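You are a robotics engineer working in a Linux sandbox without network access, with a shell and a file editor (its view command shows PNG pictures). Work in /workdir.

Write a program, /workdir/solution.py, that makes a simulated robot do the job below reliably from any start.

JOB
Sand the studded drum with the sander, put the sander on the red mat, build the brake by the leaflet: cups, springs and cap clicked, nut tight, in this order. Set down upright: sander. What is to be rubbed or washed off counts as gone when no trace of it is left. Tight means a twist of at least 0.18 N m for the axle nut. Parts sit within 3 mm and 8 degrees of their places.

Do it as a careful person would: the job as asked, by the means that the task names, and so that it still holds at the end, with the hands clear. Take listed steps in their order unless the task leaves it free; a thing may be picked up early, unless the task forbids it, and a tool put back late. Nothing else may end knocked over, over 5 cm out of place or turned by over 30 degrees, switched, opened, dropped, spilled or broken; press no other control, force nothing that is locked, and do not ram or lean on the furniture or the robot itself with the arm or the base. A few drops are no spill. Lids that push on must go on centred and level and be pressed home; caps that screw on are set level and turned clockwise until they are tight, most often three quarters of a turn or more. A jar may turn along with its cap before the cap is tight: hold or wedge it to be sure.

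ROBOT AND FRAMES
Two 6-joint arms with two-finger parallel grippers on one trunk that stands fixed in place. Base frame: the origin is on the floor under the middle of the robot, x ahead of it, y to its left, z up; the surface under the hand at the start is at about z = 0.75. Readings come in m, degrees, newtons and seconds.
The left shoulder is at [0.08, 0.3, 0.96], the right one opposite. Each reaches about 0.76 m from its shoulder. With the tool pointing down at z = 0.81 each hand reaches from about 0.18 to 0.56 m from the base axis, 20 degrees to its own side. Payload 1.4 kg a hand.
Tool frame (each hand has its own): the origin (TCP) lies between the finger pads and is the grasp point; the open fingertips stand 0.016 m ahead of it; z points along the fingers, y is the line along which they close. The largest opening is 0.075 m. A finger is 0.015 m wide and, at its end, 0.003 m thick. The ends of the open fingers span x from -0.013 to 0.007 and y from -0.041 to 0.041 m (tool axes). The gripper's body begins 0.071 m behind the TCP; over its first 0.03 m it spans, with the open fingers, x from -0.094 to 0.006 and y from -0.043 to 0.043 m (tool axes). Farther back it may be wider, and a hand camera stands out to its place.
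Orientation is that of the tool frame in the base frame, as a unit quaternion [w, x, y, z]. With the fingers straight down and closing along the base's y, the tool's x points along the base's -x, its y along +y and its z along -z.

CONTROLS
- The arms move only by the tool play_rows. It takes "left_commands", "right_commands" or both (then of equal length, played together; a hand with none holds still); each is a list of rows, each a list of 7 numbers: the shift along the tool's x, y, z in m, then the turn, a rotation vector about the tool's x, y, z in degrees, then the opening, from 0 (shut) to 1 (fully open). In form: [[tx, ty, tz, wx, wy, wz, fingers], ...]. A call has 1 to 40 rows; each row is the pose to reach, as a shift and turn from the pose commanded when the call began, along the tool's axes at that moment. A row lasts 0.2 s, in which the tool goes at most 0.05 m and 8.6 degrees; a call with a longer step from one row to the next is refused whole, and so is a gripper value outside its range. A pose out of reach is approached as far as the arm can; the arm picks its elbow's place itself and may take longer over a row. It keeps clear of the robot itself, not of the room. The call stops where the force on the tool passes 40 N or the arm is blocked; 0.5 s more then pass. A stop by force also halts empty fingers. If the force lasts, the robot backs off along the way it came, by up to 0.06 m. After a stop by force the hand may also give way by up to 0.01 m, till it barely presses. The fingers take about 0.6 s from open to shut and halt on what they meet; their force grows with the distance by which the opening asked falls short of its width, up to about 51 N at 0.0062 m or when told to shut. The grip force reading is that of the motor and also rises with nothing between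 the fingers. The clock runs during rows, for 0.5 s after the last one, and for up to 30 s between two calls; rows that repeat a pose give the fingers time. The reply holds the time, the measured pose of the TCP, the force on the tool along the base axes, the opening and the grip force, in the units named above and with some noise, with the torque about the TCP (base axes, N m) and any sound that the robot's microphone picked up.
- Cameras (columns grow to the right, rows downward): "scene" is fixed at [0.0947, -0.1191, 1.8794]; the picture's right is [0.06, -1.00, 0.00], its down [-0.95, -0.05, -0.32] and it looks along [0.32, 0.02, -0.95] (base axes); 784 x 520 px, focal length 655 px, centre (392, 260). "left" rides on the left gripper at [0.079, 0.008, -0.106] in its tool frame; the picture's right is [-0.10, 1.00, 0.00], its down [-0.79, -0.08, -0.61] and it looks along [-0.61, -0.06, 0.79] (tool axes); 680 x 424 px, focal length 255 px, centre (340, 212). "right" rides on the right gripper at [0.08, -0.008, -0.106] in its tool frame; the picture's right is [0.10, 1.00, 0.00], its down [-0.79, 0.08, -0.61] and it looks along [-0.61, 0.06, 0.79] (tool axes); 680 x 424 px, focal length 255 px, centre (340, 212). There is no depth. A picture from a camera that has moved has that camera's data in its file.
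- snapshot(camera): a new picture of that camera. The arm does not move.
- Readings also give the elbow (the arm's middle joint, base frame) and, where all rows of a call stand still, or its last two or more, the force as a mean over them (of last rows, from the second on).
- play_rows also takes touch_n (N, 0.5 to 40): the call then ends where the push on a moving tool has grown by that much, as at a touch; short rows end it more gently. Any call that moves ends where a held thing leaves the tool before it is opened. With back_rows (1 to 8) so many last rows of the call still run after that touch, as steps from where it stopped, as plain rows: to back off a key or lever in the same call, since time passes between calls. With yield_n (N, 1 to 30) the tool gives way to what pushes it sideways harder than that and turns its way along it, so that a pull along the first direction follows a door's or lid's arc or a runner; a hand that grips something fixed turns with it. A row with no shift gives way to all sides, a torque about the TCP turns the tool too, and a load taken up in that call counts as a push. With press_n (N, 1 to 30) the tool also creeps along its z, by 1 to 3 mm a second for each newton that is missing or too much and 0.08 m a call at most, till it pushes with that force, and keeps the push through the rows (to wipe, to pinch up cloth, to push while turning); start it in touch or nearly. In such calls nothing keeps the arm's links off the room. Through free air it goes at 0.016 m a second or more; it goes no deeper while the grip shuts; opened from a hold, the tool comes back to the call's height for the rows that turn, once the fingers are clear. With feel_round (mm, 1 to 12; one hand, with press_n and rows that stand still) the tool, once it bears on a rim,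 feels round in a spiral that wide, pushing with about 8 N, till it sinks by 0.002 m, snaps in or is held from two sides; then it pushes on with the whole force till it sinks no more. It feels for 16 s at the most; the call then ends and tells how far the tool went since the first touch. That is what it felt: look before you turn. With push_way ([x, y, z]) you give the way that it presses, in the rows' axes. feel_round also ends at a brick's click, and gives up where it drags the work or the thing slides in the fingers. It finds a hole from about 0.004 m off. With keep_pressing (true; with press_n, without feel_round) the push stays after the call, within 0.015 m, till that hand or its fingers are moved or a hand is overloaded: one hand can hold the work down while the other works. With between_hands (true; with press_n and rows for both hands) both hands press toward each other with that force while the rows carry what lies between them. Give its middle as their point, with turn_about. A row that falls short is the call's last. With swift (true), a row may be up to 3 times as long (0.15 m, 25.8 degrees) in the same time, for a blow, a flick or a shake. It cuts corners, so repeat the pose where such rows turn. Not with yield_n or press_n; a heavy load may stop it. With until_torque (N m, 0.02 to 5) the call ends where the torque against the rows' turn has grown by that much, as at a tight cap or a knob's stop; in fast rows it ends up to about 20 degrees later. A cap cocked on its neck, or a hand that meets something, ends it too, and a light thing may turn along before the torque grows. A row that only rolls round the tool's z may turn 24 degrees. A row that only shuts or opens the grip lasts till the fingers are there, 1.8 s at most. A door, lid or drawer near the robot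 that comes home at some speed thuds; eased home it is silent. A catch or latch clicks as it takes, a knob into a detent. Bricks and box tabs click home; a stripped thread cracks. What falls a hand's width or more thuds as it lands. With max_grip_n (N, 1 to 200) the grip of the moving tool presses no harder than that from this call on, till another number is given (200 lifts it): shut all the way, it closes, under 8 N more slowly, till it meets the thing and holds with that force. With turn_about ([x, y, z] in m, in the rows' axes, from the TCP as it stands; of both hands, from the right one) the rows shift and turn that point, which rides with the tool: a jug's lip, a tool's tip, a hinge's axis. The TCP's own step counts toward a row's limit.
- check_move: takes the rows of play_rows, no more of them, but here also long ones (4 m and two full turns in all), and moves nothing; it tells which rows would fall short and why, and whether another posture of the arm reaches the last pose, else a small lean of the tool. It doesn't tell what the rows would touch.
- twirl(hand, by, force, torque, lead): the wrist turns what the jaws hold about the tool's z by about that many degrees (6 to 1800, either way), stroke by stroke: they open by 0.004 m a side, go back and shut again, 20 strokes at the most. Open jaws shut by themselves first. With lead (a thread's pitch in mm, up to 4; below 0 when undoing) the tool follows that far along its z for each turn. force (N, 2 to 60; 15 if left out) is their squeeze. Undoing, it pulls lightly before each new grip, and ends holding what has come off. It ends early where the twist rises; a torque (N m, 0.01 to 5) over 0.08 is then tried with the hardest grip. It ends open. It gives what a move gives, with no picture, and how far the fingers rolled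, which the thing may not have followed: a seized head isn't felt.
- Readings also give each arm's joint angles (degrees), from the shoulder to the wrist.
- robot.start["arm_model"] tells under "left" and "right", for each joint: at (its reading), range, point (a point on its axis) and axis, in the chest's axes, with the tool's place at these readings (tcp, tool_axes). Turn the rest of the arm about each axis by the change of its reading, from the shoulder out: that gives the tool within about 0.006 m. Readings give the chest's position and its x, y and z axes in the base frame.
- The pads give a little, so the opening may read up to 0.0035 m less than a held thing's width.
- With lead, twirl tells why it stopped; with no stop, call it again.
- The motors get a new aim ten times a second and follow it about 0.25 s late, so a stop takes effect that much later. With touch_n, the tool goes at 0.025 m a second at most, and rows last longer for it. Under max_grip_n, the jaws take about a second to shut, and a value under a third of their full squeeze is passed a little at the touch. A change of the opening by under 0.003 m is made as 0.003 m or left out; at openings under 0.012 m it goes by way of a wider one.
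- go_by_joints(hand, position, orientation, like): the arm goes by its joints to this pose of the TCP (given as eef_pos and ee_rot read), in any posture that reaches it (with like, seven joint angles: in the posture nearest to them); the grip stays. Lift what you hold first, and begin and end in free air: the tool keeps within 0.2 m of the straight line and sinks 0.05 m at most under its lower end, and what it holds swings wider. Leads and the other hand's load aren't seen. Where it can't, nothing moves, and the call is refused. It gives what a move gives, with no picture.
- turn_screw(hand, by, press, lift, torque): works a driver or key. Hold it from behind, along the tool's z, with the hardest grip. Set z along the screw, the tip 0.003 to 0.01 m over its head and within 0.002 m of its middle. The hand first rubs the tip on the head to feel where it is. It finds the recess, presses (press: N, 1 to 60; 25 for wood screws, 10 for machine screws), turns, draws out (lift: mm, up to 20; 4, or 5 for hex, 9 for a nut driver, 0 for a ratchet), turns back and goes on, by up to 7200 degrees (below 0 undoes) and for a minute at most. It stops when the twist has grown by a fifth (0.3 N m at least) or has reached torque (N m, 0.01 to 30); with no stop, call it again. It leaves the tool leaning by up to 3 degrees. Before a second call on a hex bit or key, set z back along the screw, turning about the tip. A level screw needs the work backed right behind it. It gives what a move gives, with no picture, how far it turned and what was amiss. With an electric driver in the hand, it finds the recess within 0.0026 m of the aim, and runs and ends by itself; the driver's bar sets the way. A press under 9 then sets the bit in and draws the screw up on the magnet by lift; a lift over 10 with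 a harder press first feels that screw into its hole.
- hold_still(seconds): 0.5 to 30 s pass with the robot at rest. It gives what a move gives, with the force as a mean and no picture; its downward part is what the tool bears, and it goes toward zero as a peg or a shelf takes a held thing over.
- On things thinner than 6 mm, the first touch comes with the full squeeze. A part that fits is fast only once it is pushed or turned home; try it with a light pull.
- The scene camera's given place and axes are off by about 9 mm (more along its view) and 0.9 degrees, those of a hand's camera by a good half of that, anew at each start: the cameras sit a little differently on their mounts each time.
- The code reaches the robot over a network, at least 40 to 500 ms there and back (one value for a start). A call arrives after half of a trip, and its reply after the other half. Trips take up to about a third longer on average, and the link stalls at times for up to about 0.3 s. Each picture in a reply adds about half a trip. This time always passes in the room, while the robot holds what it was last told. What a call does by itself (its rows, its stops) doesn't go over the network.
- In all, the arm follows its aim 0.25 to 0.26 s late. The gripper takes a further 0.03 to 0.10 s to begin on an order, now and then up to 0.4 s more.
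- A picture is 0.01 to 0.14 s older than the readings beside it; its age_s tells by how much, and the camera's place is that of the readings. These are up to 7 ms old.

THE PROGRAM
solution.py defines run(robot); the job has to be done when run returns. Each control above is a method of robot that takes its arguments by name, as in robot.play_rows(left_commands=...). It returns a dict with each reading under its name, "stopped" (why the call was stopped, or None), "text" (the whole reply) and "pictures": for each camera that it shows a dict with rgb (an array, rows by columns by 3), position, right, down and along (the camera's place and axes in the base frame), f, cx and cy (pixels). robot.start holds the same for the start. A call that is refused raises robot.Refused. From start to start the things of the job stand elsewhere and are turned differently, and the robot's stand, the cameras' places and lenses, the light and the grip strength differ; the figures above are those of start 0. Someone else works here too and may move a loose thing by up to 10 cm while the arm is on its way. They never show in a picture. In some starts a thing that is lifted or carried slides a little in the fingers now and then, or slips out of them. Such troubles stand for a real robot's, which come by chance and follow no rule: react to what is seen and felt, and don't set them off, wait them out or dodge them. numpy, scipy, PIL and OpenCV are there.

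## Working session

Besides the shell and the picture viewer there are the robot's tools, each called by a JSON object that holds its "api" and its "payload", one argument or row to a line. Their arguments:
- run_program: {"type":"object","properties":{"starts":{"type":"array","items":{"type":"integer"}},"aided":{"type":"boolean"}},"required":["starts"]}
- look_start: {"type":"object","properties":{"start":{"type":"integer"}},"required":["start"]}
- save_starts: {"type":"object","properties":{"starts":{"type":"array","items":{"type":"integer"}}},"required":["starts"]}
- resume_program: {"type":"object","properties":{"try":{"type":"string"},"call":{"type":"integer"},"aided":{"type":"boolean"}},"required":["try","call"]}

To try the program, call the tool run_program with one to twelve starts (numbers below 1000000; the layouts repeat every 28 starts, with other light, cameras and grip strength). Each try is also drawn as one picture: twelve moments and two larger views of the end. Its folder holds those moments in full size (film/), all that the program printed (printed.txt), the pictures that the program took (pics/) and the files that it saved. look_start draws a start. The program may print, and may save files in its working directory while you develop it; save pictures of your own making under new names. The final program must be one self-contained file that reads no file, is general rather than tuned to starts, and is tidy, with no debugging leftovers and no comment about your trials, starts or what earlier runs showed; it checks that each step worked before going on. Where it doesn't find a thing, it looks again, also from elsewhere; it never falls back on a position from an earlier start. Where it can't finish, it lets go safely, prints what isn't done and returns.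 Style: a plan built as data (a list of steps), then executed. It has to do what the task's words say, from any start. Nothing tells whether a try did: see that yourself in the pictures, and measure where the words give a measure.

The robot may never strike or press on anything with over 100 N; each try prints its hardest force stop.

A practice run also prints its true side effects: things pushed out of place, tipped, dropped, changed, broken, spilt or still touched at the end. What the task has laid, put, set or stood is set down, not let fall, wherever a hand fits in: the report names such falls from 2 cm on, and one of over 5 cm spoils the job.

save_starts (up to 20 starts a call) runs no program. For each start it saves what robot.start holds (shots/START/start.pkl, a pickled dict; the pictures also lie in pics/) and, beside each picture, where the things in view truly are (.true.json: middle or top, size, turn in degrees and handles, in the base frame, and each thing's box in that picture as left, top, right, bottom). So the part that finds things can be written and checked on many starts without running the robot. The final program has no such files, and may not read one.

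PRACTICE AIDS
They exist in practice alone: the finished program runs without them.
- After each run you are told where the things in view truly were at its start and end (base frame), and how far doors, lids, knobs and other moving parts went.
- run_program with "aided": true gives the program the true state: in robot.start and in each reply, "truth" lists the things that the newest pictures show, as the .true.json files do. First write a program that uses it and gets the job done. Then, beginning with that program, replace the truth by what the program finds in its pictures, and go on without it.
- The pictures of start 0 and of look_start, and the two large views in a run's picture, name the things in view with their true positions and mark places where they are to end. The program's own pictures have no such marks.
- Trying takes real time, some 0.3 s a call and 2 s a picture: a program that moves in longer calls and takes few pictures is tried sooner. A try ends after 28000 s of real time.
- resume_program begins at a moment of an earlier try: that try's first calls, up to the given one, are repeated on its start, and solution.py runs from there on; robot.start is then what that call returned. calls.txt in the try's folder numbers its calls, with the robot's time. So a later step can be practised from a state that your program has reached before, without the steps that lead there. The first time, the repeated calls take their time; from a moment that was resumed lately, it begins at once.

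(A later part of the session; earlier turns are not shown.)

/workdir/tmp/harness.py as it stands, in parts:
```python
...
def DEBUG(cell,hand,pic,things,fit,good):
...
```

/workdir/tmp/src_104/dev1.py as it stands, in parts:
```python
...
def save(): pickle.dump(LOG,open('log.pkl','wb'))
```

{"api": "run_program", "payload": {
  "starts": [236,237,238,239,240,241,242,243,244,245],
  "aided": false
}}

```text
start 236: the program ran to its end; ended at 2147 s after 1233 calls; force stops 3, the hardest at 45 N; side effects: none; picture: runs/105_start236/film.png
truly, at the start (base frame, m): sander middle [0.342, -0.161, 0.768], turned 21.0 degrees; studded drum middle [0.506, -0.179, 0.798], turned -5.0 degrees; red mat top [0.31, -0.27, 0.755], turned -90.0 degrees; wheel cylinder middle [0.662, 0.298, 0.763], turned -84.0 degrees; relined shoe middle [0.408, 0.42, 0.764], turned 93.0 degrees; wheel bearing middle [0.362, 0.114, 0.756], turned -60.0 degrees; relined shoe middle [0.346, 0.216, 0.764], turned -100.0 degrees; wheel bearing middle [0.462, 0.496, 0.756], turned 99.0 degrees; spacer tube middle [0.303, -0.087, 0.772], turned 164.0 degrees; axle washer middle [0.315, 0.035, 0.763], turned -90.0 degrees; hold-down cup middle [0.297, 0.428, 0.756], turned -84.0 degrees; hold-down cup middle [0.279, 0.368, 0.756], turned -89.0 degrees; return spring middle [0.495, 0.218, 0.754], turned -54.0 degrees; axle nut middle [0.371, -0.07, 0.756], turned -109.0 degrees; dust cap middle [0.588, 0.382, 0.765], turned -96.0 degrees; cork-lined disc middle [0.405, -0.5, 0.819], turned 0.0 degrees
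truly, at the end (base frame, m): sander middle [0.306, -0.269, 0.773], turned -150.0 degrees; studded drum middle [0.495, 0.07, 0.841], turned -53.0 degrees; red mat top [0.31, -0.27, 0.755], turned -90.0 degrees; dust cap middle [0.495, 0.07, 0.898], turned -141.0 degrees; cork-lined disc middle [0.405, -0.59, 0.819], turned 0.0 degrees; cork-lined disc middle [0.405, -0.56, 0.819], turned 0.0 degrees; cork-lined disc middle [0.405, -0.62, 0.819], turned 0.0 degrees; cork-lined disc middle [0.405, -0.53, 0.819], turned 0.0 degrees; steel disc middle [0.405, -0.65, 0.818], turned 90.0 degrees; cork-lined disc middle [0.405, -0.5, 0.819], turned 0.0 degrees; steel disc middle [0.405, -0.68, 0.818], turned 90.0 degrees; steel disc middle [0.405, -0.71, 0.818], turned 90.0 degrees; steel disc middle [0.405, -0.74, 0.818], turned -90.0 degrees
sand the drum: the sander is not where it should be
sand the drum: the drum is not where it should be
click the far spring in: something is in the way at the spring
The job is done.

start 237: the program ran to its end; ended at 1694 s after 1071 calls; force stops 2, the hardest at 40 N; side effects: none; picture: runs/105_start237/film.png
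truly, at the start (base frame, m): sander middle [0.256, -0.091, 0.768], turned -95.0 degrees; studded drum middle [0.444, -0.17, 0.798], turned -126.0 degrees; wheel cylinder middle [0.216, 0.118, 0.763], turned -95.0 degrees; relined shoe middle [0.367, 0.498, 0.764], turned 70.0 degrees; wheel bearing middle [0.353, 0.383, 0.756], turned -139.0 degrees; relined shoe middle [0.297, 0.229, 0.764], turned -9.0 degrees; wheel bearing middle [0.252, 0.011, 0.756], turned 104.0 degrees; spacer tube middle [0.405, 0.001, 0.772], turned -6.0 degrees; axle washer middle [0.265, 0.085, 0.763], turned -90.0 degrees; hold-down cup middle [0.268, 0.478, 0.756], turned 1.0 degrees; hold-down cup middle [0.283, 0.359, 0.756], turned -146.0 degrees; return spring middle [0.427, 0.271, 0.754], turned 173.0 degrees; return spring middle [0.581, 0.201, 0.754], turned 72.0 degrees; axle nut middle [0.336, 0.056, 0.756], turned -11.0 degrees; dust cap middle [0.635, 0.478, 0.765], turned 108.0 degrees; cork-lined disc middle [0.355, -0.45, 0.819], turned 0.0 degrees
truly, at the end (base frame, m): sander middle [0.26, -0.22, 0.773], turned -150.0 degrees; studded drum middle [0.445, 0.12, 0.841], turned -134.0 degrees; red mat top [0.26, -0.22, 0.755], turned -90.0 degrees; dust cap middle [0.445, 0.12, 0.898], turned 62.0 degrees; cork-lined disc middle [0.355, -0.57, 0.819], turned 0.0 degrees; steel disc middle [0.355, -0.6, 0.818], turned 90.0 degrees; cork-lined disc middle [0.355, -0.54, 0.819], turned 0.0 degrees; steel disc middle [0.355, -0.63, 0.818], turned 90.0 degrees; cork-lined disc middle [0.355, -0.51, 0.819], turned 0.0 degrees; steel disc middle [0.355, -0.66, 0.818], turned 90.0 degrees; cork-lined disc middle [0.355, -0.48, 0.819], turned 0.0 degrees; steel disc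 middle [0.355, -0.69, 0.818], turned -90.0 degrees; cork-lined disc middle [0.355, -0.45, 0.819], turned 0.0 degrees
The job is done.

start 238: the program ran to its end; ended at 2191 s after 1377 calls; force stops 0; side effects: none; picture: runs/105_start238/film.png
truly, at the start (base frame, m): sander middle [0.456, -0.097, 0.768], turned 5.0 degrees; studded drum middle [0.547, -0.264, 0.798], turned -1.0 degrees; red mat top [0.36, -0.22, 0.755], turned -90.0 degrees; wheel cylinder middle [0.692, 0.442, 0.763], turned 165.0 degrees; relined shoe middle [0.417, 0.466, 0.764], turned 89.0 degrees; wheel bearing middle [0.401, 0.151, 0.756], turned 45.0 degrees; relined shoe middle [0.495, 0.289, 0.764], turned 36.0 degrees; wheel bearing middle [0.371, 0.246, 0.756], turned -60.0 degrees; spacer tube middle [0.523, -0.016, 0.772], turned -170.0 degrees; axle washer middle [0.365, 0.085, 0.763], turned -90.0 degrees; hold-down cup middle [0.408, 0.542, 0.756], turned -49.0 degrees; hold-down cup middle [0.33, 0.371, 0.756], turned 122.0 degrees; return spring middle [0.585, 0.32, 0.762], turned -90.0 degrees; return spring middle [0.645, 0.32, 0.762], turned -90.0 degrees; axle nut middle [0.323, -0.061, 0.756], turned -129.0 degrees; dust cap middle [0.615, 0.424, 0.765], turned 179.0 degrees
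truly, at the end (base frame, m): sander middle [0.356, -0.22, 0.773], turned -77.0 degrees; studded drum middle [0.545, 0.12, 0.841], turned -51.0 degrees; red mat top [0.36, -0.22, 0.755], turned -90.0 degrees; dust cap middle [0.545, 0.12, 0.898], turned 149.0 degrees; cork-lined disc middle [0.455, -0.57, 0.819], turned 0.0 degrees; steel disc middle [0.455, -0.6, 0.818], turned 90.0 degrees; cork-lined disc middle [0.455, -0.54, 0.819], turned 0.0 degrees; steel disc middle [0.455, -0.63, 0.818], turned 90.0 degrees; cork-lined disc middle [0.455, -0.51, 0.819], turned 0.0 degrees; steel disc middle [0.455, -0.66, 0.818], turned 90.0 degrees; cork-lined disc middle [0.455, -0.48, 0.819], turned 0.0 degrees; steel disc middle [0.455, -0.69, 0.818], turned -90.0 degrees; cork-lined disc middle [0.455, -0.45, 0.819], turned 0.0 degrees
set the wheel cylinder in its pocket: the wheel cylinder does not go in
click the left cup on: no good hold on the cup
The job is done.

start 239: the program ran to its end; ended at 2154 s after 1167 calls; force stops 0; side effects: none; picture: runs/105_start239/film.png
truly, at the start (base frame, m): sander middle [0.277, -0.119, 0.768], turned -70.0 degrees; studded drum middle [0.502, -0.172, 0.798], turned 12.0 degrees; red mat top [0.31, -0.22, 0.755], turned -90.0 degrees; wheel cylinder middle [0.489, 0.488, 0.763], turned -118.0 degrees; relined shoe middle [0.342, 0.446, 0.764], turned 65.0 degrees; wheel bearing middle [0.676, 0.434, 0.756], turned -89.0 degrees; relined shoe middle [0.426, 0.299, 0.764], turned -143.0 degrees; wheel bearing middle [0.285, 0.176, 0.756], turned -78.0 degrees; spacer tube middle [0.378, 0.02, 0.772], turned 63.0 degrees; axle washer middle [0.315, 0.085, 0.763], turned -90.0 degrees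; hold-down cup middle [0.302, 0.541, 0.756], turned -95.0 degrees; hold-down cup middle [0.324, 0.296, 0.756], turned -42.0 degrees; return spring middle [0.535, 0.32, 0.762], turned -90.0 degrees; return spring middle [0.619, 0.241, 0.754], turned -106.0 degrees; axle nut middle [0.282, -0.046, 0.756], turned -136.0 degrees; dust cap middle [0.598, 0.453, 0.765], turned -74.0 degrees
truly, at the end (base frame, m): sander middle [0.311, -0.218, 0.773], turned -151.0 degrees; studded drum middle [0.496, 0.12, 0.841], turned 48.0 degrees; red mat top [0.31, -0.22, 0.755], turned -90.0 degrees; dust cap middle [0.496, 0.12, 0.898], turned -104.0 degrees; cork-lined disc middle [0.405, -0.57, 0.819], turned 0.0 degrees; steel disc middle [0.405, -0.6, 0.818], turned 90.0 degrees; cork-lined disc middle [0.405, -0.54, 0.819], turned 0.0 degrees; steel disc middle [0.405, -0.63, 0.818], turned 90.0 degrees; cork-lined disc middle [0.405, -0.51, 0.819], turned 0.0 degrees; steel disc middle [0.405, -0.66, 0.818], turned 90.0 degrees; cork-lined disc middle [0.405, -0.48, 0.819], turned 0.0 degrees; steel disc middle [0.405, -0.69, 0.818], turned -90.0 degrees; cork-lined disc middle [0.405, -0.45, 0.819], turned 0.0 degrees
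The job is done.

start 240: the program ran to its end; ended at 2134 s after 1363 calls; force stops 0; side effects: none; picture: runs/105_start240/film.png
truly, at the start (base frame, m): sander middle [0.342, -0.094, 0.768], turned 43.0 degrees; studded drum middle [0.518, -0.207, 0.798], turned 66.0 degrees; red mat top [0.36, -0.27, 0.755], turned -90.0 degrees; wheel cylinder middle [0.79, 0.369, 0.763], turned 2.0 degrees; relined shoe middle [0.466, 0.467, 0.764], turned 92.0 degrees; wheel bearing middle [0.331, 0.099, 0.756], turned 155.0 degrees; relined shoe middle [0.444, 0.314, 0.764], turned -61.0 degrees; wheel bearing middle [0.358, 0.202, 0.756], turned 174.0 degrees; spacer tube middle [0.505, 0.2, 0.772], turned -92.0 degrees; axle washer middle [0.365, 0.035, 0.763], turned -90.0 degrees; hold-down cup middle [0.316, 0.385, 0.756], turned 2.0 degrees; hold-down cup middle [0.406, 0.215, 0.756], turned 176.0 degrees; return spring middle [0.587, 0.221, 0.754], turned 18.0 degrees; return spring middle [0.681, 0.127, 0.754], turned -93.0 degrees; axle nut middle [0.513, -0.045, 0.756], turned 81.0 degrees; dust cap middle [0.683, 0.387, 0.765], turned -53.0 degrees
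truly, at the end (base frame, m): sander middle [0.356, -0.271, 0.773], turned 88.0 degrees; studded drum middle [0.545, 0.07, 0.841], turned 36.0 degrees; red mat top [0.36, -0.27, 0.755], turned -90.0 degrees; dust cap middle [0.545, 0.07, 0.898], turned -97.0 degrees; cork-lined disc middle [0.455, -0.59, 0.819], turned 0.0 degrees; cork-lined disc middle [0.455, -0.56, 0.819], turned 0.0 degrees; cork-lined disc middle [0.455, -0.62, 0.819], turned 0.0 degrees; cork-lined disc middle [0.455, -0.53, 0.819], turned 0.0 degrees; steel disc middle [0.455, -0.65, 0.818], turned 90.0 degrees; cork-lined disc middle [0.455, -0.5, 0.819], turned 0.0 degrees; steel disc middle [0.455, -0.68, 0.818], turned 90.0 degrees; steel disc middle [0.455, -0.71, 0.818], turned 90.0 degrees; steel disc middle [0.455, -0.74, 0.818], turned -90.0 degrees
set the wheel cylinder in its pocket: the wheel cylinder was out of reach and has been drawn nearer
set the wheel cylinder in its pocket: the wheel cylinder does not go in
click the far spring in: the spring was out of reach and has been drawn nearer
click the far spring in: the spring was out of reach and has been drawn nearer
The job is done.

start 241: the program ran to its end; ended at 2683 s after 1435 calls; force stops 0; side effects: none; picture: runs/105_start241/film.png
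truly, at the start (base frame, m): sander middle [0.455, -0.292, 0.768], turned -91.0 degrees; studded drum middle [0.62, -0.39, 0.798], turned -63.0 degrees; red mat top [0.36, -0.37, 0.755], turned -90.0 degrees; wheel cylinder middle [0.394, 0.022, 0.763], turned 146.0 degrees; relined shoe middle [0.437, 0.336, 0.764], turned 76.0 degrees; wheel bearing middle [0.438, -0.122, 0.756], turned -57.0 degrees; relined shoe middle [0.426, 0.218, 0.764], turned -88.0 degrees; wheel bearing middle [0.42, -0.049, 0.756], turned 94.0 degrees; spacer tube middle [0.539, 0.167, 0.772], turned 13.0 degrees; axle washer middle [0.365, -0.065, 0.763], turned -90.0 degrees; hold-down cup middle [0.33, 0.33, 0.756], turned -145.0 degrees; hold-down cup middle [0.3, 0.227, 0.756], turned -148.0 degrees; return spring middle [0.594, 0.104, 0.754], turned 111.0 degrees; return spring middle [0.661, 0.079, 0.754], turned 97.0 degrees; axle nut middle [0.514, -0.214, 0.756], turned 47.0 degrees; dust cap middle [0.65, 0.347, 0.765], turned 78.0 degrees
truly, at the end (base frame, m): sander middle [0.355, -0.368, 0.773], turned -107.0 degrees; studded drum middle [0.545, -0.03, 0.841], turned -42.0 degrees; red mat top [0.36, -0.37, 0.755], turned -90.0 degrees; dust cap middle [0.545, -0.03, 0.898], turned 50.0 degrees; cork-lined disc middle [0.455, -0.6, 0.819], turned 0.0 degrees; cork-lined disc middle [0.455, -0.63, 0.819], turned 0.0 degrees; cork-lined disc middle [0.455, -0.66, 0.819], turned 0.0 degrees; cork-lined disc middle [0.455, -0.69, 0.819], turned 0.0 degrees; cork-lined disc middle [0.455, -0.72, 0.819], turned 0.0 degrees; steel disc middle [0.455, -0.75, 0.818], turned 90.0 degrees; steel disc middle [0.455, -0.78, 0.818], turned 90.0 degrees; steel disc middle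 [0.455, -0.81, 0.818], turned 90.0 degrees; steel disc middle [0.455, -0.84, 0.818], turned -90.0 degrees
set the wheel cylinder in its pocket: the wheel cylinder is not where it should be
lay the right shoe on its pins: the right shoe sat askew
click the near spring in: the spring was out of reach and has been drawn nearer
click the near spring in: the spring was out of reach and has been drawn nearer
slide the spacer down the spindle: the spacer is not where it should be
press the outer bearing into the hub: the bearing is not where it should be
The job is done.

start 242: the program ran to its end; ended at 1929 s after 1117 calls; force stops 0; side effects: none; picture: runs/105_start242/film.png
truly, at the start (base frame, m): sander middle [0.309, -0.05, 0.768], turned 45.0 degrees; studded drum middle [0.483, -0.121, 0.798], turned 5.0 degrees; red mat top [0.31, -0.17, 0.755], turned -90.0 degrees; wheel cylinder middle [0.494, 0.041, 0.763], turned -28.0 degrees; relined shoe middle [0.4, 0.544, 0.764], turned 110.0 degrees; wheel bearing middle [0.457, 0.315, 0.756], turned -15.0 degrees; relined shoe middle [0.389, 0.424, 0.764], turned -79.0 degrees; wheel bearing middle [0.38, 0.24, 0.756], turned -93.0 degrees; spacer tube middle [0.384, 0.029, 0.772], turned -13.0 degrees; axle washer middle [0.315, 0.135, 0.763], turned -90.0 degrees; hold-down cup middle [0.272, 0.531, 0.756], turned -45.0 degrees; hold-down cup middle [0.28, 0.411, 0.756], turned 10.0 degrees; return spring middle [0.529, 0.442, 0.754], turned 10.0 degrees; return spring middle [0.595, 0.37, 0.762], turned -90.0 degrees; axle nut middle [0.265, 0.014, 0.756], turned 15.0 degrees; dust cap middle [0.559, 0.535, 0.765], turned 141.0 degrees
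truly, at the end (base frame, m): sander middle [0.307, -0.172, 0.773], turned -45.0 degrees; studded drum middle [0.495, 0.17, 0.841], turned -44.0 degrees; dust cap middle [0.495, 0.17, 0.898], turned 95.0 degrees; steel disc middle [0.405, -0.58, 0.818], turned 90.0 degrees; steel disc middle [0.405, -0.55, 0.818], turned 90.0 degrees; steel disc middle [0.405, -0.61, 0.818], turned 90.0 degrees; cork-lined disc middle [0.405, -0.52, 0.819], turned 0.0 degrees; steel disc middle [0.405, -0.64, 0.818], turned -90.0 degrees; cork-lined disc middle [0.405, -0.49, 0.819], turned 0.0 degrees; cork-lined disc middle [0.405, -0.46, 0.819], turned 0.0 degrees; cork-lined disc middle [0.405, -0.43, 0.819], turned 0.0 degrees; cork-lined disc middle [0.405, -0.4, 0.819], turned 0.0 degrees
click the far spring in: the spring is not where it should be
tighten the nut: the nut is not tight
The job is done.

start 243: the program ran to its end; ended at 2249 s after 1341 calls; force stops 0; side effects: none; picture: runs/105_start243/film.png
truly, at the start (base frame, m): sander middle [0.388, -0.052, 0.768], turned 132.0 degrees; studded drum middle [0.537, -0.225, 0.798], turned 85.0 degrees; red mat top [0.36, -0.27, 0.755], turned -90.0 degrees; wheel cylinder middle [0.522, 0.29, 0.763], turned -174.0 degrees; relined shoe middle [0.47, 0.421, 0.764], turned 90.0 degrees; wheel bearing middle [0.342, 0.123, 0.756], turned -11.0 degrees; relined shoe middle [0.329, 0.243, 0.764], turned -133.0 degrees; wheel bearing middle [0.325, 0.477, 0.756], turned 14.0 degrees; spacer tube middle [0.43, 0.076, 0.772], turned 62.0 degrees; axle washer middle [0.365, 0.035, 0.763], turned -90.0 degrees; hold-down cup middle [0.339, 0.342, 0.756], turned 64.0 degrees; hold-down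 cup middle [0.355, 0.391, 0.756], turned 131.0 degrees; return spring middle [0.585, 0.27, 0.762], turned -90.0 degrees; axle nut middle [0.393, -0.13, 0.756], turned 36.0 degrees; dust cap middle [0.737, 0.352, 0.765], turned -58.0 degrees; cork-lined disc middle [0.455, -0.5, 0.819], turned 0.0 degrees
truly, at the end (base frame, m): sander middle [0.358, -0.271, 0.773], turned 104.0 degrees; studded drum middle [0.545, 0.07, 0.841], turned 47.0 degrees; dust cap middle [0.545, 0.07, 0.898], turned -52.0 degrees; cork-lined disc middle [0.455, -0.59, 0.819], turned 0.0 degrees; cork-lined disc middle [0.455, -0.56, 0.819], turned 0.0 degrees; cork-lined disc middle [0.455, -0.62, 0.819], turned 0.0 degrees; cork-lined disc middle [0.455, -0.53, 0.819], turned 0.0 degrees; steel disc middle [0.455, -0.65, 0.818], turned 90.0 degrees; cork-lined disc middle [0.455, -0.5, 0.819], turned 0.0 degrees; steel disc middle [0.455, -0.68, 0.818], turned 90.0 degrees; steel disc middle [0.455, -0.71, 0.818], turned 90.0 degrees; steel disc middle [0.455, -0.74, 0.818], turned -90.0 degrees
truly, parts that move: light switch rocker turns from -7 (shut) to 7 (open) degrees: 7 at the start, 7 to 7 on the way, 7 at the end
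press the outer bearing into the hub: the bearing is not where it should be
click the cap on: the cap was out of reach and has been drawn nearer
click the cap on: the cap is not where it should be
click the cap on: the cap is not where it should be
The job is done.

start 244: the program ran to its end; ended at 1827 s after 1148 calls; force stops 0; side effects: none; picture: runs/105_start244/film.png
truly, at the start (base frame, m): sander middle [0.311, -0.297, 0.768], turned -95.0 degrees; studded drum middle [0.481, -0.335, 0.798], turned 92.0 degrees; red mat top [0.31, -0.42, 0.755], turned -90.0 degrees; wheel cylinder middle [0.649, 0.342, 0.763], turned 163.0 degrees; relined shoe middle [0.468, 0.269, 0.764], turned 99.0 degrees; wheel bearing middle [0.508, 0.182, 0.756], turned 14.0 degrees; relined shoe middle [0.393, 0.103, 0.764], turned 36.0 degrees; wheel bearing middle [0.356, -0.19, 0.756], turned -146.0 degrees; spacer tube middle [0.367, -0.011, 0.772], turned 38.0 degrees; axle washer middle [0.315, -0.115, 0.763], turned -90.0 degrees; hold-down cup middle [0.325, 0.318, 0.756], turned 105.0 degrees; hold-down cup middle [0.355, 0.207, 0.756], turned -148.0 degrees; return spring middle [0.557, 0.06, 0.754], turned 135.0 degrees; return spring middle [0.595, 0.12, 0.762], turned -90.0 degrees; axle nut middle [0.447, -0.207, 0.756], turned 17.0 degrees; dust cap middle [0.716, 0.249, 0.765], turned -67.0 degrees
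truly, at the end (base frame, m): sander middle [0.307, -0.42, 0.773], turned -119.0 degrees; studded drum middle [0.495, -0.08, 0.841], turned 110.0 degrees; red mat top [0.31, -0.42, 0.755], turned -90.0 degrees; dust cap middle [0.495, -0.08, 0.898], turned -112.0 degrees; cork-lined disc middle [0.405, -0.65, 0.819], turned 0.0 degrees; cork-lined disc middle [0.405, -0.68, 0.819], turned 0.0 degrees; cork-lined disc middle [0.405, -0.71, 0.819], turned 0.0 degrees; cork-lined disc middle [0.405, -0.74, 0.819], turned 0.0 degrees; cork-lined disc middle [0.405, -0.77, 0.819], turned 0.0 degrees; steel disc middle [0.405, -0.8, 0.818], turned 90.0 degrees; steel disc middle [0.405, -0.83, 0.818], turned 90.0 degrees; steel disc middle [0.405, -0.86, 0.818], turned 90.0 degrees; steel disc middle [0.405, -0.89, 0.818], turned -90.0 degrees
click the near spring in: something is in the way at the spring
lower the drum over the shoes: the nut is not where it should be
The job is done.

start 245: the program ran to its end; ended at 2397 s after 1500 calls; force stops 0; side effects: none; picture: runs/105_start245/film.png
truly, at the start (base frame, m): sander middle [0.34, -0.103, 0.768], turned -138.0 degrees; studded drum middle [0.556, -0.184, 0.798], turned 153.0 degrees; red mat top [0.36, -0.22, 0.755], turned -90.0 degrees; wheel cylinder middle [0.795, 0.331, 0.763], turned -169.0 degrees; relined shoe middle [0.46, 0.465, 0.764], turned 78.0 degrees; wheel bearing middle [0.427, 0.061, 0.756], turned 51.0 degrees; relined shoe middle [0.414, 0.339, 0.764], turned -115.0 degrees; wheel bearing middle [0.313, 0.24, 0.756], turned -166.0 degrees; spacer tube middle [0.331, 0.166, 0.772], turned 156.0 degrees; axle washer middle [0.365, 0.085, 0.763], turned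 -90.0 degrees; hold-down cup middle [0.312, 0.524, 0.756], turned -43.0 degrees; hold-down cup middle [0.323, 0.433, 0.756], turned -164.0 degrees; return spring middle [0.585, 0.32, 0.762], turned -90.0 degrees; return spring middle [0.778, 0.4, 0.754], turned 5.0 degrees; axle nut middle [0.454, -0.015, 0.756], turned -128.0 degrees; dust cap middle [0.605, 0.508, 0.765], turned 108.0 degrees
truly, at the end (base frame, m): sander middle [0.355, -0.223, 0.773], turned -77.0 degrees; studded drum middle [0.545, 0.12, 0.841], turned 135.0 degrees; red mat top [0.36, -0.22, 0.755], turned -90.0 degrees; dust cap middle [0.545, 0.12, 0.898], turned 77.0 degrees; cork-lined disc middle [0.455, -0.57, 0.819], turned 0.0 degrees; steel disc middle [0.455, -0.6, 0.818], turned 90.0 degrees; cork-lined disc middle [0.455, -0.54, 0.819], turned 0.0 degrees; steel disc middle [0.455, -0.63, 0.818], turned 90.0 degrees; cork-lined disc middle [0.455, -0.51, 0.819], turned 0.0 degrees; steel disc middle [0.455, -0.66, 0.818], turned 90.0 degrees; cork-lined disc middle [0.455, -0.48, 0.819], turned 0.0 degrees; steel disc middle [0.455, -0.69, 0.818], turned -90.0 degrees; cork-lined disc middle [0.455, -0.45, 0.819], turned 0.0 degrees
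set the wheel cylinder in its pocket: the wheel cylinder was out of reach and has been drawn nearer
lay the left shoe on its pins: the left shoe is not where it should be
click the near spring in: the spring was out of reach and has been drawn nearer
click the near spring in: the spring was out of reach and has been drawn nearer
click the near spring in: the spring was out of reach and has been drawn nearer
click the near spring in: the spring was out of reach and has been drawn nearer
click the near spring in: the spring is not where it should be
click the near spring in: the spring has rolled over
click the near spring in: the spring is not where it should be
click the near spring in: the spring is not where it should be
click the near spring in: the spring has rolled over
click the near spring in: the spring has rolled over
click the near spring in: the spring is not where it should be
The job is done.
```

```bash
cd /workdir; cmp solution.py runs/105_start245/solution.py && cmp solution.py tmp/final_104.py && echo same; grep -n "^import\|^from" solution.py; grep -c "LOG\|DEBUG\|open(\|truth\|pickle" solution.py; ls runs/105_start236/film; python - <<'EOF'
from PIL import Image
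im=Image.open('runs/105_start236/film.png'); print(im.size)
EOF
```

```text
same
1:import contextlib
2:import functools
3:import itertools
4:from dataclasses import dataclass, replace
6:import cv2
7:import numpy as np
8:from scipy import ndimage
9:from scipy.spatial import Delaunay, cKDTree
10:from scipy.spatial.transform import Rotation
0
00_0s.png
01_50s.png
02_129s.png
03_202s.png
04_419s.png
05_635s.png
06_872s.png
07_1078s.png
08_1419s.png
09_1523s.png
10_1977s.png
11_2147s.png
(1280, 1000)
```

View /workdir/runs/105_start242/film.png

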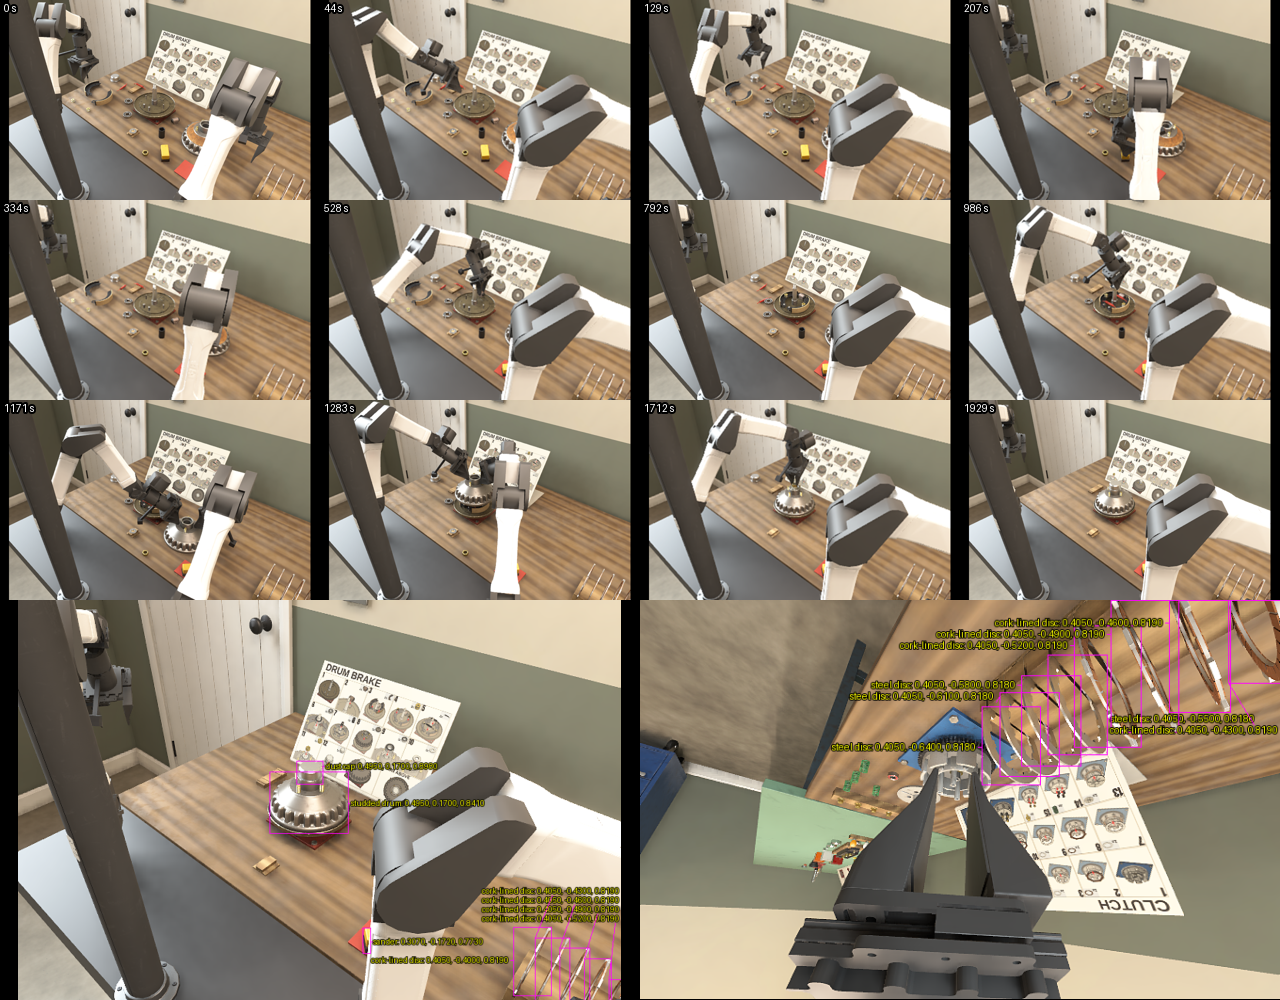

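```bash
cd /workdir; python - <<'EOF'
from PIL import Image, ImageDraw
m=Image.new('RGB',(1600,900))
for k,s in enumerate(range(236,246)):
    im=Image.open(f'runs/105_start{s}/film.png').convert('RGB').crop((70,660,570,1000)).resize((400,272))
    ImageDraw.Draw(im).text((4,4),str(s),fill='red'); m.paste(im,(k%4*400,k//4*300))
m.save('tmp/ends_105.png')
EOF
```

```text
(no output)
```

View /workdir/tmp/ends_105.png

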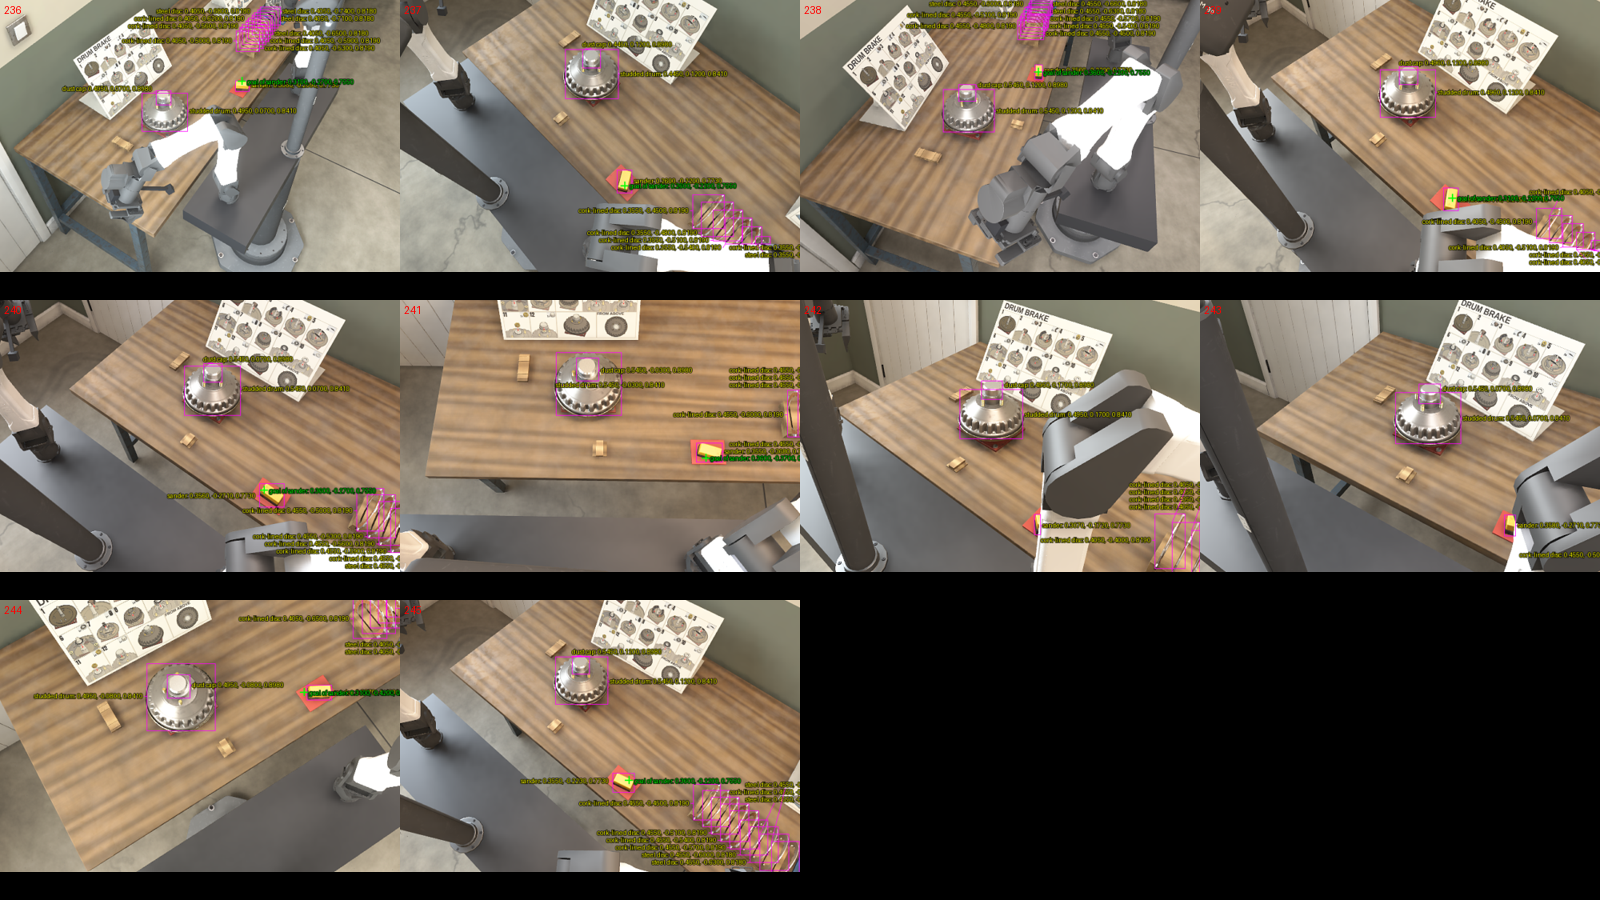

